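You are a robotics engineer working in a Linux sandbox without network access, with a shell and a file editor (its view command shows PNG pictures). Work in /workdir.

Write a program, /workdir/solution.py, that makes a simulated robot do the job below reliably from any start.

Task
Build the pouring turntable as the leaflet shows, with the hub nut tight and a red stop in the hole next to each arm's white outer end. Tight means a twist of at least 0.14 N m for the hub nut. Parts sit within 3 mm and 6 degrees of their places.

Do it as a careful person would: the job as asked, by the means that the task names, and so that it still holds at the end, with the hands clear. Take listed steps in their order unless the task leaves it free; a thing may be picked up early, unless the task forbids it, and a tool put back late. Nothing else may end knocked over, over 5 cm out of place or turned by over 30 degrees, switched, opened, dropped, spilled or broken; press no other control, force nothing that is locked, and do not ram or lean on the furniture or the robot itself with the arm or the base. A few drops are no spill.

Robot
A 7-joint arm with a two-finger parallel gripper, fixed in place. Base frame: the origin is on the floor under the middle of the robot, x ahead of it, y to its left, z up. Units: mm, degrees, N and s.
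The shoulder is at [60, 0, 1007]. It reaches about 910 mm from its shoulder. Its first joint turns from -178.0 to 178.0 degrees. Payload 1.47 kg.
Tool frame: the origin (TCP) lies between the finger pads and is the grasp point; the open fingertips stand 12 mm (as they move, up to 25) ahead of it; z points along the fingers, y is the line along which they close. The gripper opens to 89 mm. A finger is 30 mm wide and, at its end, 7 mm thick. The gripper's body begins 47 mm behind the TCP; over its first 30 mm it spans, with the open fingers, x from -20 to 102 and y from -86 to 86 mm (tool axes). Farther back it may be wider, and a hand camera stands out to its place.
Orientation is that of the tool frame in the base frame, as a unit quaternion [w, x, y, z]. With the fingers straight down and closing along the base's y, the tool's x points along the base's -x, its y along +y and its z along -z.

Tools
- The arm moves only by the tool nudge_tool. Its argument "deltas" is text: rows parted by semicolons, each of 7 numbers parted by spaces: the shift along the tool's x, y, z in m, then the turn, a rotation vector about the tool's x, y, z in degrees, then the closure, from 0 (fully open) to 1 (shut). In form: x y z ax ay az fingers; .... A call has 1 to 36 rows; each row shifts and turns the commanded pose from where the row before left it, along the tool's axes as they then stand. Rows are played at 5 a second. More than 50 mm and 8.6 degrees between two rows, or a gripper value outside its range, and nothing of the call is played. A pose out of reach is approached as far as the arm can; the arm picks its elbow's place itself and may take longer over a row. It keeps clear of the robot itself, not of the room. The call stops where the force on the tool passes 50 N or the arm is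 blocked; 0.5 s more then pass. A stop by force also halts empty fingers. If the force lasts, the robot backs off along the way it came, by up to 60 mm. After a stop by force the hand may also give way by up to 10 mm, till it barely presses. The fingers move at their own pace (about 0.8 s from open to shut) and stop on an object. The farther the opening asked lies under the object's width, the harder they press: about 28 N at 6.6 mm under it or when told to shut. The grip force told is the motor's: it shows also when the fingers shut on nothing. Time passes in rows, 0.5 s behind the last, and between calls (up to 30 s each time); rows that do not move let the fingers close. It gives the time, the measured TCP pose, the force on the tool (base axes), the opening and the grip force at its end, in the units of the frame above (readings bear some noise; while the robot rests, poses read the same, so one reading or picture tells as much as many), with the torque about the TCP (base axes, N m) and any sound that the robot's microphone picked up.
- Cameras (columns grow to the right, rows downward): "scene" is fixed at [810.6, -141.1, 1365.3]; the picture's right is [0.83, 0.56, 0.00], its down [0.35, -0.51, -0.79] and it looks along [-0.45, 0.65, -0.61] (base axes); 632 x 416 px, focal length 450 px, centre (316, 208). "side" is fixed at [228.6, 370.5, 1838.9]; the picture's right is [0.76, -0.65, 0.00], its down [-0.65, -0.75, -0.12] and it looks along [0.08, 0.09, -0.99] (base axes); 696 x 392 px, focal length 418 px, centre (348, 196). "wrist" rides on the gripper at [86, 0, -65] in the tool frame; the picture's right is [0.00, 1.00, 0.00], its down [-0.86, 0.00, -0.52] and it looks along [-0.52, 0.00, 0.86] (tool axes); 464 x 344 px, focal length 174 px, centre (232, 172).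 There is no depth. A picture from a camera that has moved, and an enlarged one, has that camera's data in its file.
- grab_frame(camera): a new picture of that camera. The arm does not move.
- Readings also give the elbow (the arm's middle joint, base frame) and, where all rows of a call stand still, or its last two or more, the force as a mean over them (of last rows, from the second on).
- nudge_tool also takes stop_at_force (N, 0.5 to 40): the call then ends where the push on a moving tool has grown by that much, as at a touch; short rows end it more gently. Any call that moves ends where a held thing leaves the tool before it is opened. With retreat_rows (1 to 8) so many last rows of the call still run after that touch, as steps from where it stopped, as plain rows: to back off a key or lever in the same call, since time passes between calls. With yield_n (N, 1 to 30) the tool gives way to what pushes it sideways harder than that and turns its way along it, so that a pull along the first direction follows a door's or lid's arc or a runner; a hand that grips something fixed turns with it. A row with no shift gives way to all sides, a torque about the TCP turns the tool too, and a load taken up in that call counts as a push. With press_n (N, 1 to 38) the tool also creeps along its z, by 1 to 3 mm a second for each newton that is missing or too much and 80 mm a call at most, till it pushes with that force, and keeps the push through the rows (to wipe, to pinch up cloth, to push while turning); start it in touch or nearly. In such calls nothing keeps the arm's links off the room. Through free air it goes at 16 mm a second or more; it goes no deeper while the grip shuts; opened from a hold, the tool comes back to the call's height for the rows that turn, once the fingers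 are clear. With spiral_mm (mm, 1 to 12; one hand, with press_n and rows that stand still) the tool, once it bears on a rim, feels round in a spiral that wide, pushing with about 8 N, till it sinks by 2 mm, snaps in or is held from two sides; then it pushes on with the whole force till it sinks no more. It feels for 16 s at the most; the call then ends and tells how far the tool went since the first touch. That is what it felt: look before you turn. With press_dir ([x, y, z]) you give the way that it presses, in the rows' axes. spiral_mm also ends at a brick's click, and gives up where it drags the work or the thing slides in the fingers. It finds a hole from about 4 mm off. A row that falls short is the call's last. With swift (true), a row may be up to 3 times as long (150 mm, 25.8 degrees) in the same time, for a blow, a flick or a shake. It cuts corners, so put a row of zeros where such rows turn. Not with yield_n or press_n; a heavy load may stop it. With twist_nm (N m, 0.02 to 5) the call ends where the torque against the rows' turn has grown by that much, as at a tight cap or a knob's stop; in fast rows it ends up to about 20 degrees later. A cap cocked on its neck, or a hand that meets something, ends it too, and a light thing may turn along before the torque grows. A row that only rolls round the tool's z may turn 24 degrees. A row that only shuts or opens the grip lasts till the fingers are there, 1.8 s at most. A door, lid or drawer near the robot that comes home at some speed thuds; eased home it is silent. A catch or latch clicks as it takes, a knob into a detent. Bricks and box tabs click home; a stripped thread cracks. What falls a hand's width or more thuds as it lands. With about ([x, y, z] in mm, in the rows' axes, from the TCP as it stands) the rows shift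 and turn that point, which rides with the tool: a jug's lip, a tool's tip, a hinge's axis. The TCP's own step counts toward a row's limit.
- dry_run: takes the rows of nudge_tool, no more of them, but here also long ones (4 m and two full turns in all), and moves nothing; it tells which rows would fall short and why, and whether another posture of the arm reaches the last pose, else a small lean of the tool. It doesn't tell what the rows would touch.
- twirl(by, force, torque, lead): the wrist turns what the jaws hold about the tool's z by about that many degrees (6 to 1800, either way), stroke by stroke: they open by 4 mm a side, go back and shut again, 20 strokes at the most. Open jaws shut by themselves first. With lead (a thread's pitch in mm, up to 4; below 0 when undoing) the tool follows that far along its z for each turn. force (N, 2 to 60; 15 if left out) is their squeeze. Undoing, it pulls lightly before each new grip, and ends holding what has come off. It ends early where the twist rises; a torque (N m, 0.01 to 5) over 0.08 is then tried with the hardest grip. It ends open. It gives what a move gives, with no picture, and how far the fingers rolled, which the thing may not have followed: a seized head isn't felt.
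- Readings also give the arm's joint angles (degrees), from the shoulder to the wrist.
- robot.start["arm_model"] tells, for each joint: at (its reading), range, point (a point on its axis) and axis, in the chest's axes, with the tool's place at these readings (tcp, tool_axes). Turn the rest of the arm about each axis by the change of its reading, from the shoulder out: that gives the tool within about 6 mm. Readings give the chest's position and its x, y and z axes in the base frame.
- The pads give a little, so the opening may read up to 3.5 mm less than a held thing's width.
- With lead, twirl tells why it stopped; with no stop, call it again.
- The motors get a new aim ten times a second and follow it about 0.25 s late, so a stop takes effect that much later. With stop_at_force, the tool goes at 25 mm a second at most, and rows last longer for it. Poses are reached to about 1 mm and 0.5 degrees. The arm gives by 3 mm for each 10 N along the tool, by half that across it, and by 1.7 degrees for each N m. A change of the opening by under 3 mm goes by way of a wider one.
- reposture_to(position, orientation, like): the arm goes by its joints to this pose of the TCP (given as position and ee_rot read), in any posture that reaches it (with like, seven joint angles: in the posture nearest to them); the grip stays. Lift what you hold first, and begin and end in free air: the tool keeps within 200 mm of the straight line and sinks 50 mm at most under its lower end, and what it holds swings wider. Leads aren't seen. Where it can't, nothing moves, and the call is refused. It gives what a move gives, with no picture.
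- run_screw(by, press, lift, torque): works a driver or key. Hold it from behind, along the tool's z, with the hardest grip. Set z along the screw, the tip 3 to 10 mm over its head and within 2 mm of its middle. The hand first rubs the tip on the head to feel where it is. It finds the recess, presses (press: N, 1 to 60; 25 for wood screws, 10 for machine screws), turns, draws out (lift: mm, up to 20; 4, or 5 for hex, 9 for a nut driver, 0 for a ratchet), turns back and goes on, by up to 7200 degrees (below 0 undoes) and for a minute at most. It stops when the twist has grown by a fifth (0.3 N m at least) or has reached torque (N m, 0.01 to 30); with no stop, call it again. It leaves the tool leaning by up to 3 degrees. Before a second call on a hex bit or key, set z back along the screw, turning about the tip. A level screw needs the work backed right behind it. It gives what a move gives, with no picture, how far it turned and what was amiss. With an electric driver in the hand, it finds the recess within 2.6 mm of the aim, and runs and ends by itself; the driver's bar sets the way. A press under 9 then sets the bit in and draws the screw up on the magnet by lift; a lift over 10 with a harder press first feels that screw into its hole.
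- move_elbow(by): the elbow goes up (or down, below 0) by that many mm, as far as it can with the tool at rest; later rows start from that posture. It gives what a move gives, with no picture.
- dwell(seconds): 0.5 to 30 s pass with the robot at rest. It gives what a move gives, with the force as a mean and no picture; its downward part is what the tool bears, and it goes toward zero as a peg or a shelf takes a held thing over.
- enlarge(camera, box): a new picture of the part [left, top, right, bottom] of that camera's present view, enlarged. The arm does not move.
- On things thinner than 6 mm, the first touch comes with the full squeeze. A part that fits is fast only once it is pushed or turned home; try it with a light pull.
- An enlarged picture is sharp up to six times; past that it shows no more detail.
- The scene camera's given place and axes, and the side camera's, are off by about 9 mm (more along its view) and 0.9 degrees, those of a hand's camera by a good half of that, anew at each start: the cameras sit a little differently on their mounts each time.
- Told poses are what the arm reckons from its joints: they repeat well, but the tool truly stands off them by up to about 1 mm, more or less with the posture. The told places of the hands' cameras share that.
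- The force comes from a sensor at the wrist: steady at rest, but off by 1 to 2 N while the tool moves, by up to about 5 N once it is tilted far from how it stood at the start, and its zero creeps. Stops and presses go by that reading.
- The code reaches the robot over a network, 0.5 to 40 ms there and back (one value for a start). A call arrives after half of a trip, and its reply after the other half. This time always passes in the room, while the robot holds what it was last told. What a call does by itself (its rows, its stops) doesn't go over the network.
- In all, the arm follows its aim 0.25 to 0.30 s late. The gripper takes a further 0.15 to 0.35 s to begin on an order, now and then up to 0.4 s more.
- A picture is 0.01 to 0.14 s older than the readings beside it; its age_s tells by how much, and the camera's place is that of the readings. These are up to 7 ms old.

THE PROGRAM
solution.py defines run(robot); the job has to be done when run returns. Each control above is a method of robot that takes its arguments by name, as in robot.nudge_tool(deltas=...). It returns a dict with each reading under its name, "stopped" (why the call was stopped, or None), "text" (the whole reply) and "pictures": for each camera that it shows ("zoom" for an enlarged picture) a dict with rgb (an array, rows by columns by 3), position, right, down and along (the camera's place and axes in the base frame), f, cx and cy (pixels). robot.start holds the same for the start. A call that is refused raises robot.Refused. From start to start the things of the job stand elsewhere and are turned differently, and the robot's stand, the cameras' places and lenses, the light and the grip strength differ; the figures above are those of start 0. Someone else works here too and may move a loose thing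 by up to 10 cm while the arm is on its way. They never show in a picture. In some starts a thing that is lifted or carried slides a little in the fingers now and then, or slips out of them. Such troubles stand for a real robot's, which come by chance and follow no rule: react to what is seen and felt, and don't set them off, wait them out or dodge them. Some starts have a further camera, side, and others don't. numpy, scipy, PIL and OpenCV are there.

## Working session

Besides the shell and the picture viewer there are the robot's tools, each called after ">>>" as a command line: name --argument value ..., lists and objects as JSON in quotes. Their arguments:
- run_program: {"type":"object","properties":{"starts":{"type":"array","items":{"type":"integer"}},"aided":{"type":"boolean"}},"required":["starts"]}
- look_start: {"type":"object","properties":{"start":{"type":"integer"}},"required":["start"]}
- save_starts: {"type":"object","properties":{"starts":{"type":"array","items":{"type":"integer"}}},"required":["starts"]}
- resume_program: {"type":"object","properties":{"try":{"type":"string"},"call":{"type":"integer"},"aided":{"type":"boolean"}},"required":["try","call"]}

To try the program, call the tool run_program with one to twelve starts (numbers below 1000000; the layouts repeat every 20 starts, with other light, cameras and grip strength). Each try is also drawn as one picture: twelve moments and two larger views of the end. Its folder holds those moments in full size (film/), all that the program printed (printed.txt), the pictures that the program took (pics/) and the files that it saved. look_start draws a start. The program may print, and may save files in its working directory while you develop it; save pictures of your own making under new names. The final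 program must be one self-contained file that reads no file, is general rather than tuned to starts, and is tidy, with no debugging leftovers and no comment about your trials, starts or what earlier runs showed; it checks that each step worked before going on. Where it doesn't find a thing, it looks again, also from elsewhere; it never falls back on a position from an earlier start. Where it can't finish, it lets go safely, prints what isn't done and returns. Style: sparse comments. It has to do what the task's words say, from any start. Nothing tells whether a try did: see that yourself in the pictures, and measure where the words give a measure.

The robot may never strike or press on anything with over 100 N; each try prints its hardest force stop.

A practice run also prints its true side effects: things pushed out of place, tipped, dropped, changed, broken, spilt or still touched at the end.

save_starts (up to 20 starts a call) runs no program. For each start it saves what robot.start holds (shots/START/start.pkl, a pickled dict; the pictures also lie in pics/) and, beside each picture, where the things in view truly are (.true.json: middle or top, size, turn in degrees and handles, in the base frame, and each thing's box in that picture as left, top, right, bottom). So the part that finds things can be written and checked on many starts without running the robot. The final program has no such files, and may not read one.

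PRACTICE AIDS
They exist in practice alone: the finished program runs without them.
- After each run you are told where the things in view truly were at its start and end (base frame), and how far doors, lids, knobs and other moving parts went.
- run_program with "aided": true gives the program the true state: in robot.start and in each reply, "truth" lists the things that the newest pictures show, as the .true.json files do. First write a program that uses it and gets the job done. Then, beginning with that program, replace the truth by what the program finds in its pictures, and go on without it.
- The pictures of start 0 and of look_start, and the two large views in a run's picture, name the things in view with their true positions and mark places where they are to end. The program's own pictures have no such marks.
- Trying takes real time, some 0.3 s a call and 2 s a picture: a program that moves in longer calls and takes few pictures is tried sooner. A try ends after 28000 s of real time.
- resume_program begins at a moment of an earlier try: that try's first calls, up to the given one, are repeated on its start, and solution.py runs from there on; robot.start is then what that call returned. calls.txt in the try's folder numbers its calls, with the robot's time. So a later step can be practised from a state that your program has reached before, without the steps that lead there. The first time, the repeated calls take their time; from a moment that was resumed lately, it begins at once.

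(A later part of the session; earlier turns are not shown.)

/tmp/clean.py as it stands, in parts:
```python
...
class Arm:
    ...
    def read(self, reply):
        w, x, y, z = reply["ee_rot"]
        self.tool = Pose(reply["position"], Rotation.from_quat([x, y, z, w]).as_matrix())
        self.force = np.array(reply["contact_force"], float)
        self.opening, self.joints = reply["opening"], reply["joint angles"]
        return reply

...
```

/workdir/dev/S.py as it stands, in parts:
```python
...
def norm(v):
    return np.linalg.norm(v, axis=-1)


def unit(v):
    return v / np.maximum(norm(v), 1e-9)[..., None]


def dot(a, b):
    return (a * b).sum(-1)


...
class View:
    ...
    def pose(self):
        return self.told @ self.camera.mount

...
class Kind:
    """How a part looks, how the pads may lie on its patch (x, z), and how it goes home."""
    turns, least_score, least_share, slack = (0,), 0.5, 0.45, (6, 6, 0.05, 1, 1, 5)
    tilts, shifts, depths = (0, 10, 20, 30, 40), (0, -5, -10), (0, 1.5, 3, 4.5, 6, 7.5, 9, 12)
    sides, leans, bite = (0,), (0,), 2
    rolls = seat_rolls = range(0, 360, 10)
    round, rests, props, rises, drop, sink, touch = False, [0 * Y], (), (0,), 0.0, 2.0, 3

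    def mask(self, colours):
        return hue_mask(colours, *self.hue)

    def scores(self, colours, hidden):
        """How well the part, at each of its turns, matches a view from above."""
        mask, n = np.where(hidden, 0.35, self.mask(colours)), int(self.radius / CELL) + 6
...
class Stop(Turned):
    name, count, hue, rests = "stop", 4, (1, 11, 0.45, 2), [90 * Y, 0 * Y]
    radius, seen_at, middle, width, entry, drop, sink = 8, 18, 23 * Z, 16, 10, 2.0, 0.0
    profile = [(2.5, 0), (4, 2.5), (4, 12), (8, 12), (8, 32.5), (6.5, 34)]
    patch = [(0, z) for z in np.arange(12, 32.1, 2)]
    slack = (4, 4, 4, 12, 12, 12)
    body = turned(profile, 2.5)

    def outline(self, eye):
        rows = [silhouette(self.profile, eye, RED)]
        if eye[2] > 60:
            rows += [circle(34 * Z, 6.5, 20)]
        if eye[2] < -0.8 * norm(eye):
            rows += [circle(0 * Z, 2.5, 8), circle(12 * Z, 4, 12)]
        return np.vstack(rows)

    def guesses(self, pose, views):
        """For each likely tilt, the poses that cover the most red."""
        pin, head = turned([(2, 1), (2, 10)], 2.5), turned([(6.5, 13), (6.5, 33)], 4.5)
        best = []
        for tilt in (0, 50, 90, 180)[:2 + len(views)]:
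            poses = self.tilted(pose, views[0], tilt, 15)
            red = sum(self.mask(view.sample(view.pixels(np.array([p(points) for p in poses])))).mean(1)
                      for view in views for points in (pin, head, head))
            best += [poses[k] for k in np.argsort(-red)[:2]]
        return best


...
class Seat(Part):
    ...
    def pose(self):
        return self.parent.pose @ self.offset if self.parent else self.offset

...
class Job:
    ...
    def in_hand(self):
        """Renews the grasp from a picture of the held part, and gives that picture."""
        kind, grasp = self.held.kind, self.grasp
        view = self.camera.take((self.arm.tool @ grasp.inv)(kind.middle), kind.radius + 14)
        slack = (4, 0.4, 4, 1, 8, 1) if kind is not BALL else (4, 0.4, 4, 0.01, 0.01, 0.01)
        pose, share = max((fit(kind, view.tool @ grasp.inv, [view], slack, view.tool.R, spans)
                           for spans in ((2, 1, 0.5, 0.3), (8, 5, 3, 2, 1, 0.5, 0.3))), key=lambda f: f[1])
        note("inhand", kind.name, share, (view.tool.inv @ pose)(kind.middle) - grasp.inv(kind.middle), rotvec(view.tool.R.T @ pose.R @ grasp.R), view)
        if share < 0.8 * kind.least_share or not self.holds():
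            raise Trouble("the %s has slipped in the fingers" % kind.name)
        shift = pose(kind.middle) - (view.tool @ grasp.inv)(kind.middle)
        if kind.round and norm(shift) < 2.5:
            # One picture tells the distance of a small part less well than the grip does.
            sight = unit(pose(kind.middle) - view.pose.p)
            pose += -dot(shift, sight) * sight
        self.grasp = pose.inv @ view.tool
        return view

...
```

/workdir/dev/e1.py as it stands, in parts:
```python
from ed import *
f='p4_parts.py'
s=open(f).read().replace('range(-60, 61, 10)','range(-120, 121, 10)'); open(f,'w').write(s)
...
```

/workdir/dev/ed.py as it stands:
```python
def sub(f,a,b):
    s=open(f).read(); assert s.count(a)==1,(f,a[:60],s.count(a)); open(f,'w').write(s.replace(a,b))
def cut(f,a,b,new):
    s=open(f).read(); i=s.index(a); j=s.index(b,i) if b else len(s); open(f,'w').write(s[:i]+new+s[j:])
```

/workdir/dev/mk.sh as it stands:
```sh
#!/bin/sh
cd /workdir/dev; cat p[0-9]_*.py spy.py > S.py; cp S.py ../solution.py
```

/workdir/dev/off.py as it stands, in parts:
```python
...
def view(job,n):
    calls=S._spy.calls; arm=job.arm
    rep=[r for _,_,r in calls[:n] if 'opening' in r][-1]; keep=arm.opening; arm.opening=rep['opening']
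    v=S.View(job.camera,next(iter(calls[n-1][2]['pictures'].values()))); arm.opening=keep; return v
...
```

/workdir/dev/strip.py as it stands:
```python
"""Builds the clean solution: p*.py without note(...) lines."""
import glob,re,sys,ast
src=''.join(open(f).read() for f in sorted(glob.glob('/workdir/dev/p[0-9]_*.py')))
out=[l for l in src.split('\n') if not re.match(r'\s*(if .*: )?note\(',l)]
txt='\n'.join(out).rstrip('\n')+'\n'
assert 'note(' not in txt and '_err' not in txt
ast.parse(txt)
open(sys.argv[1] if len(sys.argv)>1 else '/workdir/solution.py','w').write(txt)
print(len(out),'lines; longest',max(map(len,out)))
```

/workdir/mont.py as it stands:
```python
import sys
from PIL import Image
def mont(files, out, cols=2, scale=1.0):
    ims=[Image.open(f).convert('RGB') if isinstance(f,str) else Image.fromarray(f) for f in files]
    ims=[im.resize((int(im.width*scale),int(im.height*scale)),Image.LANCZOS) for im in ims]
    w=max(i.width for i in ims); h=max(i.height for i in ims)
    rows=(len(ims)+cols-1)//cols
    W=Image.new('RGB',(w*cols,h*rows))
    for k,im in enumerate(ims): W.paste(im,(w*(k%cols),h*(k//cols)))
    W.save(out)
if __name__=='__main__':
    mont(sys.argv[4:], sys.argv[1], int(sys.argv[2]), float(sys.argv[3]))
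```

```bash
cd /workdir/dev; cat t30.py; python t30.py 2>&1 | tail -30; cat ev.sh ev.py | head -60
```

```text
import pickle,glob,re,numpy as np
from S import *
rows=[]
for f in sorted(glob.glob('/workdir/runs/0*/calls.pkl')):
    run=f.split('/')[-2]
    if run<'019': continue
    L=open(f.replace('calls.pkl','log.txt')).read().split('\n'); start,calls=pickle.load(open(f,'rb'))
    P=lambda r:Pose(r['position'],Rotation.from_quat(np.roll(r['ee_rot'],-1)).as_matrix())
    first=True
    for i,l in enumerate(L):
        if 'plan stop' in l: first=True
        if ' lower ' in l and 'parent arm' in L[i-1] and first:
            first=False
            n=int(L[i-1].split()[0]); T=calls[n-1][2].get('truth')
            if not T: continue
            hov=P([r for _,_,r in calls[:n] if 'ee_rot' in r][-1]); pre=P(calls[n][2])
            st=min((t for t in T if t['name']=='canvas stop'),key=lambda t:norm(hov.p-t['centre']))
            a=min((t for t in T if t['name']=='turntable arm'),key=lambda t:norm(np.subtract(st['centre'],t['centre'])))
            pl=[t for t in T if t['name']=='turntable platter']
            if not pl: continue
            d=unit((np.array(a['centre'])-pl[0]['centre'])*[1,1,0]); hole=a['centre']+40*d
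            err=((pre@hov.inv)(np.array(st['centre']))-hole)*[1,1,0]
            sh=np.array([float(v) for v in re.search(r'\[(.*?)\]',L[i-2])[1].split()])
            mid=hov.inv(np.array(st['centre'])); sight=unit(mid-CAMERA.p); k=dot(sh,sight); w=hov.R@sight*[1,1,0]
            rows.append((run,n,between(hov.axis,-Z),k,norm(w),dot(err,unit(w)),dot(err,np.cross(Z,unit(w))),norm(sh),'MISS' in L[i+1],float(L[i-2].split()[4])))
R=np.array([r[2:] for r in rows],float)
print(len(R),'along err mean/sd',R[:,3].mean(),R[:,3].std(),'across',R[:,4].mean(),R[:,4].std(),'k mean/sd',R[:,1].mean(),R[:,1].std())
ok=R[:,5]<2.5; x=(R[:,1]*R[:,2])[ok]; print('regress',np.polyfit(x,R[ok,3],1),np.corrcoef(x,R[ok,3])[0,1])
np.set_printoptions(precision=2)
for lo,hi in((0,12),(12,35),(35,90)):
    s=ok&(R[:,0]>=lo)&(R[:,0]<hi); x=(R[:,1]*R[:,2])[s]; print(lo,hi,s.sum(),'err',R[s,3].mean().round(2),R[s,3].std().round(2),'x',x.mean().round(2),x.std().round(2),np.polyfit(x,R[s,3],1),np.corrcoef(x,R[s,3])[0,1].round(2))
for r in rows:
    if r[8] or np.hypot(r[5],r[6])>1.7: print(r[0],r[1],np.array(r[2:],float))
0 12 140 err -0.23 0.85 x 0.17 0.67 [ 0.9  -0.38] 0.7
12 35 22 err -0.18 0.75 x 0.25 0.78 [ 0.65 -0.34] 0.69
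35 90 12 err 0.7 1.38 x 0.82 0.76 [0.85 0.  ] 0.47
019_start22 372 [10.55  0.5   0.78  0.78  1.67  0.5   0.    0.9 ]
023_start46 580 [ 0.34 -1.8   0.69 -1.74 -0.9   2.14  0.    0.81]
024_start33 428 [ 0.26 -0.78  0.7  -1.45  1.07  0.92  0.    0.87]
024_start37 530 [ 0.36  2.39  0.74 -1.82 -0.56  2.56  0.    0.77]
025_start38 526 [40.07  0.57  1.    1.65  0.66  0.63  0.    0.85]
025_start38 563 [40.06  1.56  1.    1.67  0.39  1.66  1.    0.77]
025_start38 617 [39.93  1.14  1.    1.06  0.09  1.6   1.    0.57]
026_start31 572 [40.06  0.35  1.    1.95 -0.31  0.41  0.    0.58]
026_start34 474 [30.18  0.09  0.31 -1.48 -6.33  0.36  1.    0.75]
026_start34 538 [10.06 -1.5   0.55 -1.87  0.14  1.57  0.    0.74]
026_start38 591 [ 0.32 -2.2   0.69 -1.89 -0.77  2.2   0.    0.81]
026_start40 570 [ 0.26 -1.43  0.7  -1.65 -1.01  1.81  0.    0.86]
026_start40 651 [41.26 -0.57  1.   -3.58  0.03  0.77  0.    0.43]
027_start61 359 [ 0.11 -0.43  0.7  -1.73  0.5   0.71  0.    0.87]
027_start65 367 [ 9.75  2.45  0.84 -2.14 -0.78  2.6   0.    0.89]
027_start70 329 [ 0.57  0.42  0.67 -0.59 -2.5   0.45  0.    0.68]
027_start74 327 [30.17 -0.44  0.31 -1.34  1.15  0.51  0.    0.65]
027_start74 389 [ 0.49 -1.64  0.69 -1.74 -0.43  1.7   0.    0.87]
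028_start67 442 [ 0.11 -1.92  0.69 -2.54  0.94  1.97  0.    0.8 ]
028_start71 308 [ 0.11  0.35  0.71  0.41 -1.8   0.51  0.    0.86]
028_start72 377 [19.9   4.09  0.36 -2.38  0.02  4.14  0.    0.67]
028_start75 401 [ 9.85  0.87  0.52 -1.15  1.29  1.12  0.    0.5 ]
028_start78 321 [ 0.16 -1.84  0.7  -2.14  0.27  1.86  0.    0.83]
028_start78 422 [29.79  2.13  0.97  1.41 -0.4   2.2   1.    0.94]
028_start79 330 [0.26 1.6  0.69 1.89 0.09 1.8  0.   0.69]
028_start80 342 [10.09  3.64  0.62 -2.5   0.11  3.69  0.    0.7 ]
028_start87 393 [ 0.11  2.12  0.71  1.66 -0.94  2.28  0.    0.87]
#!/bin/bash
# ev.sh RUN from to
awk -v a=${2:-0} -v b=${3:-99999} '$1>=a && $1<=b' ../runs/$1/log.txt | grep -E "TROUBLE|PARK|MISS|SETTLE|TURNED|SHOVE|shoved|WAY OUT|UNDO|REPOS|ADOPTED|UNWIND|Traceback|Error|stopped " | grep -v " lower \|it sank\|twist at" | sed 's/a move was cut short: //; s/TROUBLE/T/' | cut -c1-100 | awk '{k=$0; sub(/^ *[0-9]+ +[0-9]+ /,"",k); if(k==p){n++} else {if(n)print "        x"n+1; n=0; print}; p=k} END{if(n)print "        x"n+1}'
"""Re-runs saved scans with the present code and compares with the truth. ev.py [kinds=ball,stop] RUNPREFIX.."""
import sys,glob,pickle,types,time,numpy as np
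sys.path.insert(0,'/workdir')
import S
from S import *
from mont import mont
from off import draw
S.note=lambda *a:None
KIND={k.name:k for k in KINDS}
def mkview(d,cam):
    v=View.__new__(View); v.camera=cam; v.rgb=d['rgb'].astype(np.float32); v.told=Pose(*d['told']); v.tool=v.told@CAMERA.inv
    v.f,v.centre,v.opening,v.reading,v.number=d['f'],d['centre'],d['opening'],Pose(*d['reading']),d['number']; return v
def mkbench(s):
    b=Bench(Pose(*s['board'])); b.base.offset=Pose(*s['base']); b.cage.offset=Pose(*s['cage']); b.platter.offset=Pose(*s['platter'])
    for seat,f in zip(b.seats,s['filled']): seat.filled=f
    b.loose=[Part(KIND[n],Pose(p,R),sh) for n,p,R,sh in s['loose']]; b.clutter=s['clutter']; return b
def scans(*prefixes):
    for f in sorted(g for a in prefixes for g in glob.glob('/workdir/dev/scans/%s*.pkl'%a)):
        for r in pickle.load(open(f,'rb')):
            cam=types.SimpleNamespace(mount=Pose(*r['mount']),gain=r['gain'])
            r=types.SimpleNamespace(**r); r.run=f.split('/')[-1][:-4]
            r.tiles=[mkview(d,cam) for d in r.tiles]; r.others=[mkview(d,cam) for d in r.others]; r.bench=mkbench(r.state); r.n=r.tiles[-1].number
            yield r
def mid(p): return p.pose({'stop':17,'platter':15,'cage':8}.get(p.kind.name,p.kind.middle[2])*Z)
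def compare(r,kinds):
    b=r.bench; old=list(b.loose); b.scan(r.tiles,r.others,r.centre,r.half); out=[]; n=0
    new=[p for p in b.loose if p not in old and p.kind.name in kinds and p.share>p.kind.least_share]
    T=[t for t in r.truth if S._NAME.get(t['name']) in kinds]
    for t in T:
        c=np.array(t['centre']); name=S._NAME[t['name']]
        if norm((c-b.plate.p)[:2])<(140 if c[2]>785 else 80 if c[2]>765 else 0): continue
        inside=r.centre is None or abs(b.board.inv(c)-b.board.inv(r.centre))[:2].max()<r.half-KIND[name].radius/2
        P=[p for p in new if p.kind.name==name and norm(mid(p)-c)<25]
        n+=inside
        if not P:
            if inside: out.append(('MISS',name,b.board.inv(c),c))
            continue
        p=min(P,key=lambda p:norm(mid(p)-c)); new.remove(p); e=norm(mid(p)-c); dt=0 if name=='ball' else abs(between(p.pose.axis,Z)-t['tilt'])
        if inside and (e>(4 if r.others else 6) or dt>(7 if r.others else 15)): out.append(('err %.0f t%.0f/%d sh%.2f'%(e,between(p.pose.axis,Z),t['tilt'],p.share),name,b.board.inv(c),c))
    out+=[('FALSE %.2f'%p.share,p.kind.name,b.board.inv(p.middle),p.middle) for p in new if p.kind not in (NUT,HOLDER)]
    return n,out
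if __name__=='__main__':
    kinds=sys.argv[1].split(','); S.KINDS=[k for k in KINDS if k.name in kinds]; total=0; t0=time.time(); crops=[]
    for r in scans(*sys.argv[2:]):
        n,out=compare(r,kinds); total+=n
        for what,name,q,c in out:
            print(r.run[4:],r.n,'insp' if r.others else 'surv',what,name,q.round())
            v=max(r.tiles,key=lambda v:v.margin(v.pixels(c))/v.f); u=v.pixels(c); h=32*v.f/norm(v.pose.p-c)
            im=cv2.warpAffine((255*(v.rgb/255)**.75).astype(np.uint8),np.array([[60/h,0,60-u[0]*60/h],[0,60/h,60-u[1]*60/h]]),(120,120),flags=cv2.INTER_CUBIC)
            cv2.putText(im,'%s %d %s'%(r.run[9:],r.n,what[:4]),(2,11),0,0.4,(255,255,0),1); crops.append(im)
    print(total,'things',len(crops),'faults %.0f s'%(time.time()-t0))
    if crops:
        crops=crops[:80]+[0*crops[0]]*(-len(crops[:80])%10); cv2.imwrite('/tmp/m.png',np.vstack([np.hstack(crops[i:i+10]) for i in range(0,len(crops),10)])[...,::-1])
```

```bash
cd /workdir/dev; python - <<'E'
from ed import *
sub('p6_job.py','''        shift = pose(kind.middle) - (view.tool @ grasp.inv)(kind.middle)
        if kind.round and norm(shift) < 2.5:
            # One picture tells the distance of a small part less well than the grip does.
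            sight = unit(pose(kind.middle) - view.pose.p)
            pose += -dot(shift, sight) * sight
''','''        shift, sight = pose(kind.middle) - (view.tool @ grasp.inv)(kind.middle), unit(pose(kind.middle) - view.pose.p)
        if kind.round and norm(shift) < kind.doubt_range:
            # One picture tells the distance of a small part only roughly.
            pose += -kind.doubt * dot(shift, sight) * sight
''')
sub('p4_parts.py','''    sides, leans, bite = (0,), (0,), 2
''','''    sides, leans, bite, doubt, doubt_range = (0,), (0,), 2, 1.0, 2.5
''')
sub('p4_parts.py','''    slack = (4, 4, 4, 12, 12, 12)
''','''    slack, doubt, doubt_range = (4, 4, 4, 12, 12, 12), 0.4, 4.5
''')
E
./mk.sh; cp S.py S029.py; python -c "import S"; python -m pyflakes S.py 2>&1 | head
```

```text
python3.13: No module named pyflakes
```

>>> run_program --starts '[81,82,83,84,85,86,88,89,90,91,92,93]' --aided true

```text
start 81: the program ran to its end; ended at 751 s after 376 calls; force stops 0; side effects: none; picture: runs/029_start81/film.png
truly, at the start (base frame, mm): ball cage middle [735.0, 276.0, 749.0], turned 9.0 degrees; steel ball middle [542.0, 209.0, 750.0], turned -173.0 degrees; steel ball middle [416.0, 359.0, 750.0], turned -77.0 degrees; steel ball middle [539.0, 364.0, 750.0], turned 123.0 degrees; steel ball middle [522.0, 140.0, 739.0], turned 102.0 degrees; steel ball middle [594.0, 385.0, 750.0], turned 74.0 degrees; steel ball middle [619.0, 419.0, 750.0], turned -24.0 degrees; turntable platter middle [334.0, 735.0, 756.0], turned -132.0 degrees; turntable arm middle [82.0, 683.0, 748.0], turned 43.0 degrees; canvas stop middle [228.0, 422.0, 747.0], turned -54.0 degrees; turntable arm middle [242.0, 646.0, 748.0], turned -49.0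 degrees; canvas stop middle [276.0, 368.0, 747.0], turned 47.0 degrees; turntable arm middle [206.0, 565.0, 748.0], turned 45.0 degrees; canvas stop middle [353.0, 342.0, 758.0], turned 130.0 degrees; turntable arm middle [247.0, 524.0, 748.0], turned 45.0 degrees; canvas stop middle [349.0, 302.0, 747.0], turned -15.0 degrees
truly, at the end (base frame, mm): ball cage middle [460.0, 488.0, 769.0], turned 5.0 degrees; steel ball middle [392.0, 483.0, 770.0], turned -143.0 degrees; steel ball middle [527.0, 495.0, 770.0], turned -77.0 degrees; steel ball middle [499.0, 432.0, 770.0], turned 133.0 degrees; steel ball middle [489.0, 550.0, 770.0], turned 112.0 degrees; steel ball middle [421.0, 544.0, 770.0], turned 94.0 degrees; steel ball middle [431.0, 426.0, 770.0], turned -14.0 degrees; turntable platter middle [459.0, 488.0, 795.0], turned -180.0 degrees; turntable arm middle [459.0, 571.0, 795.0], turned 90.0 degrees; canvas stop middle [583.0, 488.0, 807.0], turned -9.0 degrees; turntable arm middle [376.0, 488.0, 795.0], turned -179.0 degrees; canvas stop middle [459.0, 612.0, 807.0], turned 136.0 degrees; turntable arm middle [542.0, 488.0, 795.0], turned 0.0 degrees; canvas stop middle [336.0, 487.0, 807.0], turned 91.0 degrees; turntable arm middle [459.0, 405.0, 795.0], turned -90.0 degrees; canvas stop middle [458.0, 365.0, 807.0], turned -11.0 degrees

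start 82: the program ran to its end; ended at 754 s after 383 calls; force stops 0; side effects: none; picture: runs/029_start82/film.png
truly, at the start (base frame, mm): ball cage middle [508.0, 313.0, 749.0], turned -46.0 degrees; steel ball middle [413.0, 107.0, 739.0], turned -41.0 degrees; steel ball middle [432.0, 397.0, 750.0], turned 81.0 degrees; steel ball middle [251.0, 374.0, 750.0], turned -136.0 degrees; steel ball middle [414.0, 227.0, 750.0], turned 153.0 degrees; steel ball middle [277.0, 246.0, 739.0], turned -149.0 degrees; steel ball middle [459.0, 197.0, 750.0], turned 17.0 degrees; turntable platter middle [139.0, 743.0, 756.0], turned -49.0 degrees; turntable arm middle [-86.0, 639.0, 748.0], turned 114.0 degrees; canvas stop middle [163.0, 511.0, 758.0], turned -9.0 degrees; turntable arm middle [16.0, 590.0, 748.0], turned -148.0 degrees; canvas stop middle [141.0, 378.0, 747.0], turned -131.0 degrees; turntable arm middle [64.0, 565.0, 748.0], turned 45.0 degrees; canvas stop middle [185.0, 366.0, 758.0], turned 79.0 degrees; turntable arm middle [105.0, 524.0, 748.0], turned 45.0 degrees; canvas stop middle [193.0, 326.0, 747.0], turned 131.0 degrees
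truly, at the end (base frame, mm): ball cage middle [318.0, 487.0, 769.0], turned -25.0 degrees; steel ball middle [256.0, 516.0, 770.0], turned -21.0 degrees; steel ball middle [380.0, 459.0, 770.0], turned 91.0 degrees; steel ball middle [312.0, 555.0, 770.0], turned -116.0 degrees; steel ball middle [262.0, 448.0, 770.0], turned -177.0 degrees; steel ball middle [374.0, 527.0, 770.0], turned -140.0 degrees; steel ball middle [324.0, 420.0, 770.0], turned 47.0 degrees; turntable platter middle [318.0, 487.0, 795.0], turned -90.0 degrees; turntable arm middle [401.0, 488.0, 795.0], turned 0.0 degrees; canvas stop middle [441.0, 488.0, 807.0], turned -70.0 degrees; turntable arm middle [318.0, 571.0, 795.0], turned 90.0 degrees; canvas stop middle [318.0, 611.0, 807.0], turned -63.0 degrees; turntable arm middle [235.0, 487.0, 795.0], turned 180.0 degrees; canvas stop middle [195.0, 487.0, 807.0], turned 129.0 degrees; turntable arm middle [318.0, 404.0, 795.0], turned -90.0 degrees; canvas stop middle [318.0, 364.0, 807.0], turned 172.0 degrees

start 83: the program ran to its end; ended at 859 s after 433 calls; force stops 0; side effects: none; picture: runs/029_start83/film.png
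truly, at the start (base frame, mm): ball cage middle [636.0, 412.0, 749.0], turned 167.0 degrees; steel ball middle [563.0, 551.0, 750.0], turned 50.0 degrees; steel ball middle [648.0, 214.0, 750.0], turned -129.0 degrees; steel ball middle [568.0, 262.0, 750.0], turned -156.0 degrees; steel ball middle [283.0, 485.0, 750.0], turned 111.0 degrees; steel ball middle [595.0, 187.0, 750.0], turned -107.0 degrees; steel ball middle [560.0, 133.0, 750.0], turned -22.0 degrees; turntable platter middle [269.0, 743.0, 756.0], turned -45.0 degrees; turntable arm middle [59.0, 692.0, 748.0], turned -2.0 degrees; canvas stop middle [298.0, 580.0, 758.0], turned 140.0 degrees; turntable arm middle [129.0, 641.0, 748.0], turned 45.0 degrees; canvas stop middle [242.0, 451.0, 758.0], turned 80.0 degrees; turntable arm middle [170.0, 600.0, 748.0], turned 45.0 degrees; canvas stop middle [316.0, 408.0, 760.0], turned -45.0 degrees; turntable arm middle [211.0, 559.0, 748.0], turned 45.0 degrees; canvas stop middle [370.0, 406.0, 758.0], turned 160.0 degrees
truly, at the end (base frame, mm): ball cage middle [424.0, 523.0, 769.0], turned -174.0 degrees; steel ball middle [465.0, 468.0, 770.0], turned 74.0 degrees; steel ball middle [396.0, 461.0, 770.0], turned -98.0 degrees; steel ball middle [492.0, 530.0, 770.0], turned -125.0 degrees; steel ball middle [452.0, 585.0, 770.0], turned 102.0 degrees; steel ball middle [384.0, 578.0, 770.0], turned -56.0 degrees; steel ball middle [357.0, 516.0, 770.0], turned 20.0 degrees; turntable platter middle [424.0, 523.0, 795.0], turned -89.0 degrees; turntable arm middle [425.0, 441.0, 795.0], turned -88.0 degrees; canvas stop middle [301.0, 521.0, 807.0], turned 141.0 degrees; turntable arm middle [507.0, 525.0, 795.0], turned 1.0 degrees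; canvas stop middle [548.0, 525.0, 807.0], turned -12.0 degrees; turntable arm middle [422.0, 606.0, 795.0], turned 91.0 degrees; canvas stop middle [427.0, 401.0, 807.0], turned -50.0 degrees; turntable arm middle [341.0, 522.0, 795.0], turned -179.0 degrees; canvas stop middle [422.0, 646.0, 807.0], turned 73.0 degrees

start 84: the program ran to its end; ended at 845 s after 444 calls; force stops 0; side effects: none; picture: runs/029_start84/film.png
truly, at the start (base frame, mm): ball cage middle [575.0, 350.0, 749.0], turned -144.0 degrees; steel ball middle [627.0, 153.0, 750.0], turned -120.0 degrees; steel ball middle [518.0, 545.0, 750.0], turned 35.0 degrees; steel ball middle [433.0, 143.0, 739.0], turned -112.0 degrees; steel ball middle [491.0, 129.0, 750.0], turned -137.0 degrees; steel ball middle [356.0, 295.0, 750.0], turned -160.0 degrees; steel ball middle [470.0, 156.0, 750.0], turned 141.0 degrees; turntable platter middle [189.0, 766.0, 756.0], turned 142.0 degrees; turntable arm middle [36.0, 682.0, 748.0], turned 137.0 degrees; canvas stop middle [203.0, 416.0, 758.0], turned -24.0 degrees; turntable arm middle [94.0, 606.0, 748.0], turned 45.0 degrees; canvas stop middle [240.0, 379.0, 758.0], turned 37.0 degrees; turntable arm middle [135.0, 565.0, 748.0], turned 45.0 degrees; canvas stop middle [259.0, 329.0, 747.0], turned -161.0 degrees; turntable arm middle [176.0, 524.0, 748.0], turned 45.0 degrees; canvas stop middle [314.0, 361.0, 758.0], turned 3.0 degrees
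truly, at the end (base frame, mm): ball cage middle [389.0, 487.0, 769.0], turned -124.0 degrees; steel ball middle [457.0, 483.0, 770.0], turned -94.0 degrees; steel ball middle [428.0, 543.0, 770.0], turned -91.0 degrees; steel ball middle [351.0, 431.0, 770.0], turned -148.0 degrees; steel ball middle [321.0, 492.0, 770.0], turned -138.0 degrees; turntable platter middle [389.0, 487.0, 795.0], turned -179.0 degrees; turntable arm middle [391.0, 404.0, 795.0], turned -90.0 degrees; canvas stop middle [266.0, 486.0, 807.0], turned -3.0 degrees; turntable arm middle [387.0, 571.0, 795.0], turned 91.0 degrees; canvas stop middle [513.0, 490.0, 807.0], turned 40.0 degrees; turntable arm middle [472.0, 489.0, 795.0], turned 1.0 degrees; canvas stop middle [391.0, 364.0, 807.0], turned -160.0 degrees; turntable arm middle [306.0, 486.0, 795.0], turned -180.0 degrees; canvas stop middle [387.0, 610.0, 807.0], turned -70.0 degrees; hub nut middle [389.0, 488.0, 820.0], turned 83.0 degrees; turntable base middle [389.0, 488.0, 781.0], turned -45.0 degrees

start 85: the program ran to its end; ended at 815 s after 387 calls; force stops 0; side effects: none; picture: runs/029_start85/film.png
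truly, at the start (base frame, mm): ball cage middle [644.0, 373.0, 749.0], turned 34.0 degrees; steel ball middle [568.0, 268.0, 750.0], turned 85.0 degrees; steel ball middle [298.0, 383.0, 750.0], turned -131.0 degrees; steel ball middle [532.0, 554.0, 750.0], turned -45.0 degrees; steel ball middle [380.0, 269.0, 739.0], turned 84.0 degrees; steel ball middle [238.0, 547.0, 750.0], turned -132.0 degrees; steel ball middle [563.0, 391.0, 750.0], turned -124.0 degrees; turntable platter middle [214.0, 819.0, 756.0], turned -36.0 degrees; turntable arm middle [-21.0, 740.0, 748.0], turned 33.0 degrees; canvas stop middle [214.0, 617.0, 758.0], turned -43.0 degrees; turntable arm middle [59.0, 712.0, 748.0], turned 45.0 degrees; canvas stop middle [170.0, 510.0, 758.0], turned 163.0 degrees; turntable arm middle [82.0, 652.0, 748.0], turned -154.0 degrees; canvas stop middle [255.0, 509.0, 758.0], turned -114.0 degrees; turntable arm middle [141.0, 630.0, 748.0], turned 45.0 degrees; canvas stop middle [243.0, 412.0, 747.0], turned -17.0 degrees
truly, at the end (base frame, mm): ball cage middle [353.0, 593.0, 769.0], turned 85.0 degrees; steel ball middle [298.0, 632.0, 770.0], turned 125.0 degrees; steel ball middle [347.0, 526.0, 770.0], turned -121.0 degrees; steel ball middle [410.0, 554.0, 770.0], turned -75.0 degrees; steel ball middle [359.0, 660.0, 770.0], turned 105.0 degrees; steel ball middle [415.0, 621.0, 770.0], turned -99.0 degrees; steel ball middle [291.0, 565.0, 770.0], turned -88.0 degrees; turntable platter middle [353.0, 593.0, 795.0], turned -89.0 degrees; turntable arm middle [436.0, 594.0, 795.0], turned 0.0 degrees; canvas stop middle [353.0, 470.0, 807.0], turned -139.0 degrees; turntable arm middle [353.0, 676.0, 795.0], turned 90.0 degrees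; canvas stop middle [476.0, 594.0, 807.0], turned -166.0 degrees; turntable arm middle [270.0, 592.0, 795.0], turned -179.0 degrees; canvas stop middle [352.0, 715.0, 807.0], turned -164.0 degrees; turntable arm middle [353.0, 510.0, 795.0], turned -90.0 degrees; canvas stop middle [230.0, 592.0, 807.0], turned 20.0 degrees

start 86: the program ran to its end; ended at 842 s after 427 calls; force stops 0; side effects: none; picture: runs/029_start86/film.png
truly, at the start (base frame, mm): ball cage middle [713.0, 427.0, 749.0], turned -69.0 degrees; steel ball middle [691.0, 273.0, 750.0], turned -101.0 degrees; steel ball middle [428.0, 426.0, 750.0], turned 149.0 degrees; steel ball middle [681.0, 162.0, 750.0], turned -111.0 degrees; steel ball middle [400.0, 320.0, 739.0], turned -4.0 degrees; steel ball middle [738.0, 243.0, 750.0], turned -89.0 degrees; steel ball middle [502.0, 289.0, 750.0], turned -136.0 degrees; turntable platter middle [328.0, 765.0, 756.0], turned -46.0 degrees; turntable arm middle [159.0, 682.0, 748.0], turned 45.0 degrees; canvas stop middle [267.0, 461.0, 747.0], turned -12.0 degrees; turntable arm middle [200.0, 641.0, 748.0], turned 45.0 degrees; canvas stop middle [365.0, 419.0, 758.0], turned -114.0 degrees; turntable arm middle [241.0, 600.0, 748.0], turned 45.0 degrees; canvas stop middle [343.0, 375.0, 747.0], turned -33.0 degrees; turntable arm middle [282.0, 559.0, 748.0], turned 45.0 degrees; canvas stop middle [426.0, 369.0, 760.0], turned -45.0 degrees
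truly, at the end (base frame, mm): ball cage middle [495.0, 524.0, 769.0], turned -66.0 degrees; steel ball middle [456.0, 469.0, 770.0], turned -71.0 degrees; steel ball middle [428.0, 530.0, 770.0], turned 159.0 degrees; steel ball middle [523.0, 461.0, 770.0], turned -81.0 degrees; steel ball middle [563.0, 517.0, 770.0], turned -15.0 degrees; steel ball middle [535.0, 580.0, 770.0], turned -69.0 degrees; steel ball middle [468.0, 586.0, 770.0], turned -96.0 degrees; turntable platter middle [495.0, 524.0, 795.0], turned 1.0 degrees; turntable arm middle [494.0, 607.0, 795.0], turned 91.0 degrees; canvas stop middle [372.0, 521.0, 807.0], turned 2.0 degrees; turntable arm middle [412.0, 522.0, 795.0], turned -179.0 degrees; canvas stop middle [618.0, 526.0, 807.0], turned 150.0 degrees; turntable arm middle [496.0, 441.0, 795.0], turned -90.0 degrees; canvas stop middle [493.0, 647.0, 807.0], turned 41.0 degrees; turntable arm middle [578.0, 525.0, 795.0], turned 1.0 degrees; canvas stop middle [496.0, 402.0, 807.0], turned -53.0 degrees

start 88: the program ran to its end; ended at 748 s after 376 calls; force stops 0; side effects: none; picture: runs/029_start88/film.png
truly, at the start (base frame, mm): ball cage middle [795.0, 342.0, 749.0], turned -34.0 degrees; steel ball middle [522.0, 316.0, 750.0], turned -159.0 degrees; steel ball middle [604.0, 109.0, 739.0], turned 176.0 degrees; steel ball middle [699.0, 163.0, 750.0], turned 9.0 degrees; steel ball middle [583.0, 381.0, 750.0], turned -61.0 degrees; steel ball middle [696.0, 229.0, 750.0], turned 103.0 degrees; steel ball middle [708.0, 419.0, 750.0], turned 138.0 degrees; turntable platter middle [339.0, 743.0, 756.0], turned -45.0 degrees; turntable arm middle [104.0, 722.0, 748.0], turned 19.0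 degrees; canvas stop middle [355.0, 554.0, 758.0], turned 137.0 degrees; turntable arm middle [200.0, 641.0, 748.0], turned 45.0 degrees; canvas stop middle [341.0, 501.0, 758.0], turned 60.0 degrees; turntable arm middle [241.0, 600.0, 748.0], turned 45.0 degrees; canvas stop middle [367.0, 375.0, 747.0], turned -62.0 degrees; turntable arm middle [282.0, 559.0, 748.0], turned 45.0 degrees; canvas stop middle [426.0, 369.0, 760.0], turned -45.0 degrees
truly, at the end (base frame, mm): ball cage middle [495.0, 523.0, 769.0], turned -56.0 degrees; turntable platter middle [495.0, 523.0, 795.0], turned -1.0 degrees; turntable arm middle [494.0, 440.0, 795.0], turned -90.0 degrees; canvas stop middle [618.0, 522.0, 807.0], turned -126.0 degrees; turntable arm middle [412.0, 525.0, 795.0], turned 179.0 degrees; canvas stop middle [497.0, 646.0, 807.0], turned 115.0 degrees; turntable arm middle [578.0, 522.0, 795.0], turned -1.0 degrees; canvas stop middle [372.0, 525.0, 807.0], turned -54.0 degrees; turntable arm middle [496.0, 606.0, 795.0], turned 89.0 degrees; canvas stop middle [494.0, 401.0, 807.0], turned -63.0 degrees; hub nut middle [495.0, 523.0, 820.0], turned -52.0 degrees; turntable base middle [495.0, 523.0, 781.0], turned -45.0 degrees; turntable parts board middle [481.0, 509.0, 742.0], turned -45.0 degrees; turntable leaflet middle [725.0, 765.0, 863.0], turned -52.0 degrees

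start 89: the program ran to its end; ended at 913 s after 459 calls; force stops 0; side effects: none; picture: runs/029_start89/film.png
truly, at the start (base frame, mm): ball cage middle [605.0, 272.0, 749.0], turned -45.0 degrees; steel ball middle [533.0, 93.0, 750.0], turned -21.0 degrees; steel ball middle [281.0, 235.0, 739.0], turned -14.0 degrees; steel ball middle [441.0, 267.0, 750.0], turned 108.0 degrees; steel ball middle [559.0, 156.0, 750.0], turned 6.0 degrees; steel ball middle [389.0, 132.0, 739.0], turned -15.0 degrees; steel ball middle [560.0, 431.0, 750.0], turned 166.0 degrees; turntable platter middle [233.0, 636.0, 756.0], turned -45.0 degrees; turntable arm middle [20.0, 604.0, 748.0], turned 77.0 degrees; canvas stop middle [278.0, 515.0, 758.0], turned 142.0 degrees; turntable arm middle [94.0, 535.0, 748.0], turned 45.0 degrees; canvas stop middle [247.0, 385.0, 758.0], turned 28.0 degrees; turntable arm middle [110.0, 470.0, 748.0], turned -129.0 degrees; canvas stop middle [297.0, 336.0, 749.0], turned -97.0 degrees; turntable arm middle [176.0, 453.0, 748.0], turned 45.0 degrees; canvas stop middle [337.0, 293.0, 758.0], turned 120.0 degrees
truly, at the end (base frame, mm): ball cage middle [389.0, 417.0, 769.0], turned -15.0 degrees; steel ball middle [408.0, 351.0, 770.0], turned 9.0 degrees; steel ball middle [455.0, 399.0, 770.0], turned -13.0 degrees; steel ball middle [341.0, 369.0, 770.0], turned 128.0 degrees; steel ball middle [323.0, 434.0, 770.0], turned 46.0 degrees; steel ball middle [371.0, 482.0, 770.0], turned -5.0 degrees; steel ball middle [437.0, 465.0, 770.0], turned -44.0 degrees; turntable platter middle [389.0, 417.0, 795.0], turned -90.0 degrees; turntable arm middle [306.0, 416.0, 795.0], turned -179.0 degrees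; canvas stop middle [388.0, 540.0, 807.0], turned 141.0 degrees; turntable arm middle [472.0, 418.0, 795.0], turned 0.0 degrees; canvas stop middle [266.0, 415.0, 807.0], turned 1.0 degrees; turntable arm middle [388.0, 500.0, 795.0], turned 90.0 degrees; canvas stop middle [388.0, 295.0, 807.0], turned 50.0 degrees; turntable arm middle [389.0, 334.0, 795.0], turned -91.0 degrees; canvas stop middle [512.0, 417.0, 807.0], turned 119.0 degrees

start 90: the program ran to its end; ended at 751 s after 380 calls; force stops 0; side effects: none; picture: runs/029_start90/film.png
truly, at the start (base frame, mm): ball cage middle [641.0, 284.0, 749.0], turned -138.0 degrees; steel ball middle [461.0, 257.0, 750.0], turned -1.0 degrees; steel ball middle [509.0, 539.0, 750.0], turned 123.0 degrees; steel ball middle [514.0, 76.0, 739.0], turned -124.0 degrees; steel ball middle [330.0, 250.0, 739.0], turned -178.0 degrees; steel ball middle [541.0, 114.0, 750.0], turned 6.0 degrees; steel ball middle [433.0, 324.0, 750.0], turned 160.0 degrees; turntable platter middle [205.0, 800.0, 756.0], turned 138.0 degrees; turntable arm middle [13.0, 700.0, 748.0], turned -99.0 degrees; canvas stop middle [257.0, 518.0, 758.0], turned -135.0 degrees; turntable arm middle [94.0, 606.0, 748.0], turned 45.0 degrees; canvas stop middle [223.0, 388.0, 758.0], turned 94.0 degrees; turntable arm middle [135.0, 565.0, 748.0], turned 45.0 degrees; canvas stop middle [295.0, 388.0, 758.0], turned -161.0 degrees; turntable arm middle [176.0, 524.0, 748.0], turned 45.0 degrees; canvas stop middle [332.0, 376.0, 758.0], turned -25.0 degrees
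truly, at the end (base frame, mm): ball cage middle [389.0, 488.0, 769.0], turned -104.0 degrees; steel ball middle [341.0, 535.0, 770.0], turned 40.0 degrees; steel ball middle [439.0, 440.0, 770.0], turned 3.0 degrees; steel ball middle [406.0, 553.0, 770.0], turned -113.0 degrees; steel ball middle [455.0, 506.0, 770.0], turned -166.0 degrees; steel ball middle [323.0, 469.0, 770.0], turned 56.0 degrees; steel ball middle [373.0, 422.0, 770.0], turned 166.0 degrees; turntable platter middle [389.0, 488.0, 795.0], turned -179.0 degrees; turntable arm middle [391.0, 404.0, 795.0], turned -89.0 degrees; canvas stop middle [392.0, 364.0, 807.0], turned 94.0 degrees; turntable arm middle [387.0, 571.0, 795.0], turned 91.0 degrees; canvas stop middle [266.0, 485.0, 807.0], turned 112.0 degrees; turntable arm middle [306.0, 486.0, 795.0], turned -179.0 degrees; canvas stop middle [512.0, 490.0, 807.0], turned -167.0 degrees; turntable arm middle [472.0, 489.0, 795.0], turned 1.0 degrees; canvas stop middle [386.0, 611.0, 807.0], turned 7.0 degrees

start 91: the program ran to its end; ended at 810 s after 417 calls; force stops 0; side effects: none; picture: runs/029_start91/film.png
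truly, at the start (base frame, mm): ball cage middle [566.0, 356.0, 749.0], turned 62.0 degrees; steel ball middle [399.0, 186.0, 750.0], turned -178.0 degrees; steel ball middle [488.0, 120.0, 750.0], turned -167.0 degrees; steel ball middle [271.0, 252.0, 739.0], turned 50.0 degrees; steel ball middle [503.0, 228.0, 750.0], turned -132.0 degrees; steel ball middle [472.0, 467.0, 750.0], turned 36.0 degrees; steel ball middle [521.0, 187.0, 750.0], turned 91.0 degrees; turntable platter middle [168.0, 740.0, 756.0], turned 139.0 degrees; turntable arm middle [-84.0, 647.0, 748.0], turned 111.0 degrees; canvas stop middle [57.0, 451.0, 747.0], turned -22.0 degrees; turntable arm middle [23.0, 606.0, 748.0], turned 45.0 degrees; canvas stop middle [156.0, 510.0, 749.0], turned -58.0 degrees; turntable arm middle [64.0, 565.0, 748.0], turned 45.0 degrees; canvas stop middle [211.0, 419.0, 758.0], turned -152.0 degrees; turntable arm middle [105.0, 524.0, 748.0], turned 45.0 degrees; canvas stop middle [187.0, 314.0, 747.0], turned 4.0 degrees
truly, at the end (base frame, mm): ball cage middle [318.0, 488.0, 769.0], turned 105.0 degrees; steel ball middle [335.0, 422.0, 770.0], turned -148.0 degrees; steel ball middle [366.0, 537.0, 770.0], turned -116.0 degrees; steel ball middle [269.0, 441.0, 770.0], turned 70.0 degrees; steel ball middle [252.0, 507.0, 770.0], turned -92.0 degrees; steel ball middle [300.0, 554.0, 770.0], turned 6.0 degrees; steel ball middle [383.0, 471.0, 770.0], turned 121.0 degrees; turntable platter middle [318.0, 488.0, 795.0], turned -179.0 degrees; turntable arm middle [317.0, 572.0, 795.0], turned 91.0 degrees; canvas stop middle [195.0, 488.0, 807.0], turned 2.0 degrees; turntable arm middle [235.0, 488.0, 795.0], turned -180.0 degrees; canvas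 stop middle [319.0, 366.0, 807.0], turned 7.0 degrees; turntable arm middle [319.0, 406.0, 795.0], turned -90.0 degrees; canvas stop middle [317.0, 612.0, 807.0], turned -121.0 degrees; turntable arm middle [401.0, 489.0, 795.0], turned 0.0 degrees; canvas stop middle [441.0, 489.0, 807.0], turned 10.0 degrees

start 92: the program ran to its end; ended at 732 s after 374 calls; force stops 0; side effects: none; picture: runs/029_start92/film.png
truly, at the start (base frame, mm): ball cage middle [655.0, 368.0, 749.0], turned 21.0 degrees; steel ball middle [457.0, 249.0, 750.0], turned -157.0 degrees; steel ball middle [524.0, 168.0, 750.0], turned 154.0 degrees; steel ball middle [506.0, 321.0, 750.0], turned 122.0 degrees; steel ball middle [246.0, 342.0, 739.0], turned -30.0 degrees; steel ball middle [388.0, 381.0, 750.0], turned -141.0 degrees; steel ball middle [582.0, 223.0, 750.0], turned -10.0 degrees; turntable platter middle [198.0, 743.0, 756.0], turned -45.0 degrees; turntable arm middle [-32.0, 684.0, 748.0], turned 166.0 degrees; canvas stop middle [137.0, 437.0, 747.0], turned 78.0 degrees; turntable arm middle [59.0, 641.0, 748.0], turned 45.0 degrees; canvas stop middle [187.0, 387.0, 747.0], turned -120.0 degrees; turntable arm middle [100.0, 600.0, 748.0], turned 45.0 degrees; canvas stop middle [257.0, 380.0, 754.0], turned -131.0 degrees; turntable arm middle [135.0, 520.0, 748.0], turned 44.0 degrees; canvas stop middle [314.0, 364.0, 758.0], turned 54.0 degrees
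truly, at the end (base frame, mm): ball cage middle [354.0, 523.0, 769.0], turned 85.0 degrees; steel ball middle [347.0, 456.0, 770.0], turned -135.0 degrees; steel ball middle [410.0, 485.0, 770.0], turned -166.0 degrees; steel ball middle [291.0, 494.0, 770.0], turned 152.0 degrees; steel ball middle [298.0, 563.0, 770.0], turned -21.0 degrees; steel ball middle [360.0, 591.0, 770.0], turned -123.0 degrees; steel ball middle [416.0, 552.0, 770.0], turned 20.0 degrees; turntable platter middle [353.0, 524.0, 795.0], turned -11.0 degrees; turntable arm middle [337.0, 443.0, 795.0], turned -102.0 degrees; canvas stop middle [378.0, 645.0, 807.0], turned 156.0 degrees; turntable arm middle [272.0, 540.0, 795.0], turned 169.0 degrees; canvas stop middle [232.0, 548.0, 807.0], turned -96.0 degrees; turntable arm middle [370.0, 605.0, 795.0], turned 79.0 degrees; canvas stop middle [329.0, 403.0, 807.0], turned 41.0 degrees; turntable arm middle [435.0, 507.0, 795.0], turned -12.0 degrees; canvas stop middle [474.0, 499.0, 807.0], turned 64.0 degrees

start 93: the program ran to its end; ended at 821 s after 424 calls; force stops 0; side effects: none; picture: runs/029_start93/film.png
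truly, at the start (base frame, mm): ball cage middle [617.0, 369.0, 749.0], turned -5.0 degrees; steel ball middle [393.0, 198.0, 739.0], turned -137.0 degrees; steel ball middle [548.0, 209.0, 750.0], turned -47.0 degrees; steel ball middle [570.0, 95.0, 750.0], turned 92.0 degrees; steel ball middle [538.0, 134.0, 750.0], turned 69.0 degrees; steel ball middle [648.0, 209.0, 750.0], turned -157.0 degrees; steel ball middle [426.0, 297.0, 750.0], turned 126.0 degrees; turntable platter middle [233.0, 707.0, 756.0], turned -45.0 degrees; turntable arm middle [-23.0, 684.0, 748.0], turned 39.0 degrees; canvas stop middle [277.0, 570.0, 758.0], turned -51.0 degrees; turntable arm middle [83.0, 596.0, 748.0], turned -137.0 degrees; canvas stop middle [242.0, 412.0, 760.0], turned -45.0 degrees; turntable arm middle [135.0, 565.0, 748.0], turned 45.0 degrees; canvas stop middle [286.0, 409.0, 758.0], turned 59.0 degrees; turntable arm middle [176.0, 524.0, 748.0], turned 45.0 degrees; canvas stop middle [292.0, 322.0, 758.0], turned -41.0 degrees
truly, at the end (base frame, mm): ball cage middle [389.0, 488.0, 769.0], turned 35.0 degrees; steel ball middle [451.0, 459.0, 770.0], turned -138.0 degrees; steel ball middle [395.0, 421.0, 770.0], turned -17.0 degrees; steel ball middle [334.0, 450.0, 770.0], turned 132.0 degrees; steel ball middle [446.0, 527.0, 770.0], turned 108.0 degrees; steel ball middle [384.0, 557.0, 770.0], turned 145.0 degrees; turntable platter middle [389.0, 488.0, 795.0], turned -90.0 degrees; turntable arm middle [389.0, 406.0, 795.0], turned -90.0 degrees; canvas stop middle [389.0, 612.0, 807.0], turned -58.0 degrees; turntable arm middle [306.0, 488.0, 795.0], turned 179.0 degrees; canvas stop middle [389.0, 365.0, 807.0], turned -56.0 degrees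; turntable arm middle [471.0, 488.0, 795.0], turned -1.0 degrees; canvas stop middle [512.0, 488.0, 807.0], turned 82.0 degrees; turntable arm middle [389.0, 571.0, 795.0], turned 90.0 degrees; canvas stop middle [265.0, 489.0, 807.0], turned -9.0 degrees; hub nut middle [389.0, 488.0, 820.0], turned -83.0 degrees
```

```bash
cd /workdir/dev; for r in ../runs/029_start*; do echo "== $(basename $r)"; ./ev.sh $(basename $r); done; sed -i "s/if run<'019'/if run<'029'/" t30.py; python t30.py 2>&1 | tail -12; cat judge.py
```

```text
== 029_start81
== 029_start82
150  211 T the ball has moved
== 029_start83
187  300 PARK [619.2 171.7 774.9] 40.00 0.00
305  654   stopped nudge_tool stopped in row 8: the held thing left the tool; the commanded pose is 
305  654 T stopped in row 8: the held thing left the tool; the commanded pose is now the measured on
== 029_start84
247  528   stopped nudge_tool stopped in row 11: the held thing left the tool; the commanded pose is
247  528 T stopped in row 11: the held thing left the tool; the commanded pose is now the measured o
297  617 MISS
322  652   stopped nudge_tool stopped in row 16: the held thing left the tool; the commanded pose is
322  652 T stopped in row 16: the held thing left the tool; the commanded pose is now the measured o
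== 029_start85
169  279 T the platter has moved
174  302 T the platter is no longer there
== 029_start86
200  315 PARK [493.  327.7 779.3] 0.00 90.00
219  354 PARK [499.1 319.6 774.1] 60.00 0.00
== 029_start88
== 029_start89
173  271   stopped nudge_tool stopped in row 7: the held thing left the tool; the commanded pose is 
173  271 T stopped in row 7: the held thing left the tool; the commanded pose is now the measured on
191  297 PARK [519.7 273.9 774. ] 0.00 90.00
333  700   stopped nudge_tool stopped in row 7: the held thing left the tool; the commanded pose is 
333  700 T stopped in row 7: the held thing left the tool; the commanded pose is now the measured on
== 029_start90
== 029_start91
 49   72 T the ball has moved
146  209 T the ball is no longer there
379  744 PARK [133.7 535.8 775.5] 20.00 90.00
== 029_start92
== 029_start93
201  318 PARK [585.4 138.9 775.7] 40.00 0.00
222  349 T the hub nut has moved
228  355 T the hub nut is no longer there
320  662 T the arm is no longer there
  c = cov(x, y, rowvar, dtype=dtype)
numpy/lib/_function_base_impl.py:2914: RuntimeWarning: divide by zero encountered in divide
  c *= np.true_divide(1, fact)
numpy/lib/_function_base_impl.py:2914: RuntimeWarning: invalid value encountered in multiply
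  c *= np.true_divide(1, fact)
48 along err mean/sd -0.2266380981954319 0.7521280605205753 across -0.11065945750472606 0.6187213915218007 k mean/sd 0.5607557213120262 1.3126835080133041
regress [ 0.3 -0.3] 0.23568919974223287
0 12 37 err -0.22 0.71 x 0.33 0.63 [ 0.24 -0.29] 0.21
12 35 4 err -0.46 0.47 x 0.13 0.22 [-1.8  -0.22] -0.86
35 90 1 err 0.94 0.0 x 1.19 0.0 [0.39 0.47] nan
029_start88 366 [ 0.41 -1.93  0.68 -1.22 -1.51  2.01  0.    0.84]
029_start92 363 [20.07  4.75  0.35 -1.17 -1.83  4.75  0.    0.67]
"""Judges tries from the log and (aided) from the last truths; lists notable events."""
import sys,pickle,glob,re,numpy as np
for d in sorted(g for a in sys.argv[1:] for g in glob.glob('/workdir/runs/%s*'%a)):
    start,calls=pickle.load(open(d+'/calls.pkl','rb')); L=open(d+'/log.txt').read().split('\n')
    ev=[re.sub(r' +',' ',l).strip()[:110] for l in L if re.search('TROUBLE|MISS|TURNED|UNDO|DROP|PARK|REPO|SETTLE|Error|ring|stopped (move|repo)',l) and 'it sank' not in l]
    aud=[l.split()[-1] for l in L if ' audit ' in l]
    print(d.split('/')[-1],len(calls),'calls; audits',len(aud),aud[-1:] ,'twirl',sum(c[2].get('fingers rolled',0) for c in calls))
    for e in ev: print('     ',e)
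```

```bash
cd /workdir/dev; python strip.py /tmp/clean.py; python - <<'E'
import ast,re,collections
src=open('/tmp/clean.py').read(); t=ast.parse(src)
# unused locals, unused names
for f in ast.walk(t):
    if isinstance(f,ast.FunctionDef):
        st=collections.Counter(n.id for n in ast.walk(f) if isinstance(n,ast.Name) and isinstance(n.ctx,ast.Store))
        ld={n.id for n in ast.walk(f) if isinstance(n,ast.Name) and isinstance(n.ctx,ast.Load)}
        u=[n for n in st if n not in ld and n!='_']
        a=[x.arg for x in f.args.args if x.arg not in ld and x.arg!='self']
        if u or a: print(f.name,f.lineno,'unused locals',u,'args',a)
words=collections.Counter(re.findall(r'\w+',src))
for n in ast.walk(t):
    if isinstance(n,(ast.FunctionDef,ast.ClassDef)) and words[n.name]<2: print('unused def',n.name)
    if isinstance(n,ast.Name) and isinstance(n.ctx,ast.Store) and words[n.id]<2: print('unused name',n.id)
    if isinstance(n,ast.Attribute) and isinstance(n.ctx,ast.Store) and words[n.attr]<2: print('unused attr',n.attr)
for i,l in enumerate(src.split('\n'),1):
    if len(l)>122: print(i,len(l))
print([l for l in src.split('\n') if '#' in l])
print(re.findall(r'print\(.*|open\(.*|truth|pickle',src))
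E
```

```text
1871 lines; longest 127
guesses 598 unused locals [] args ['views']
outline 627 unused locals [] args ['eye']
guesses 666 unused locals [] args ['views']
guesses 777 unused locals [] args ['views']
take 1510 unused locals ['cost'] args []
lower 1633 unused locals ['stopped'] args []
unused def __getitem__
unused def __matmul__
unused def __call__
unused def __add__
620 125
647 123
677 125
1106 127
1244 123
1742 125
['# ---------------------------------------------------------------- the arm', '# ---------------------------------------------------------------- pictures', '# ---------------------------------------------------------------- outlines and their fit', '# An outline is rows of (point, tangent, tone). The tone is the colour step that is expected from', "# the tangent's right to its left; zeros take any edge.", 'BLUR = 0.3  # pixels by which a whole outline may seem too wide', '# ---------------------------------------------------------------- the parts', "# A part's origin is the middle of its underside. Heights on the spindle count from the base's plate.", '# ---------------------------------------------------------------- the bench', '# ---------------------------------------------------------------- choosing a grasp', '# ---------------------------------------------------------------- the job', '    # ------------------------------------------------------------ looking', '    # ------------------------------------------------------------ taking a part', '    # ------------------------------------------------------------ fitting it', '            # One picture tells the distance of a small part only roughly.', '    # ------------------------------------------------------------ checking the work']
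['print("Not done: %s. Still to be fitted: %s." % (trouble, ", ".join(missing)))']
```

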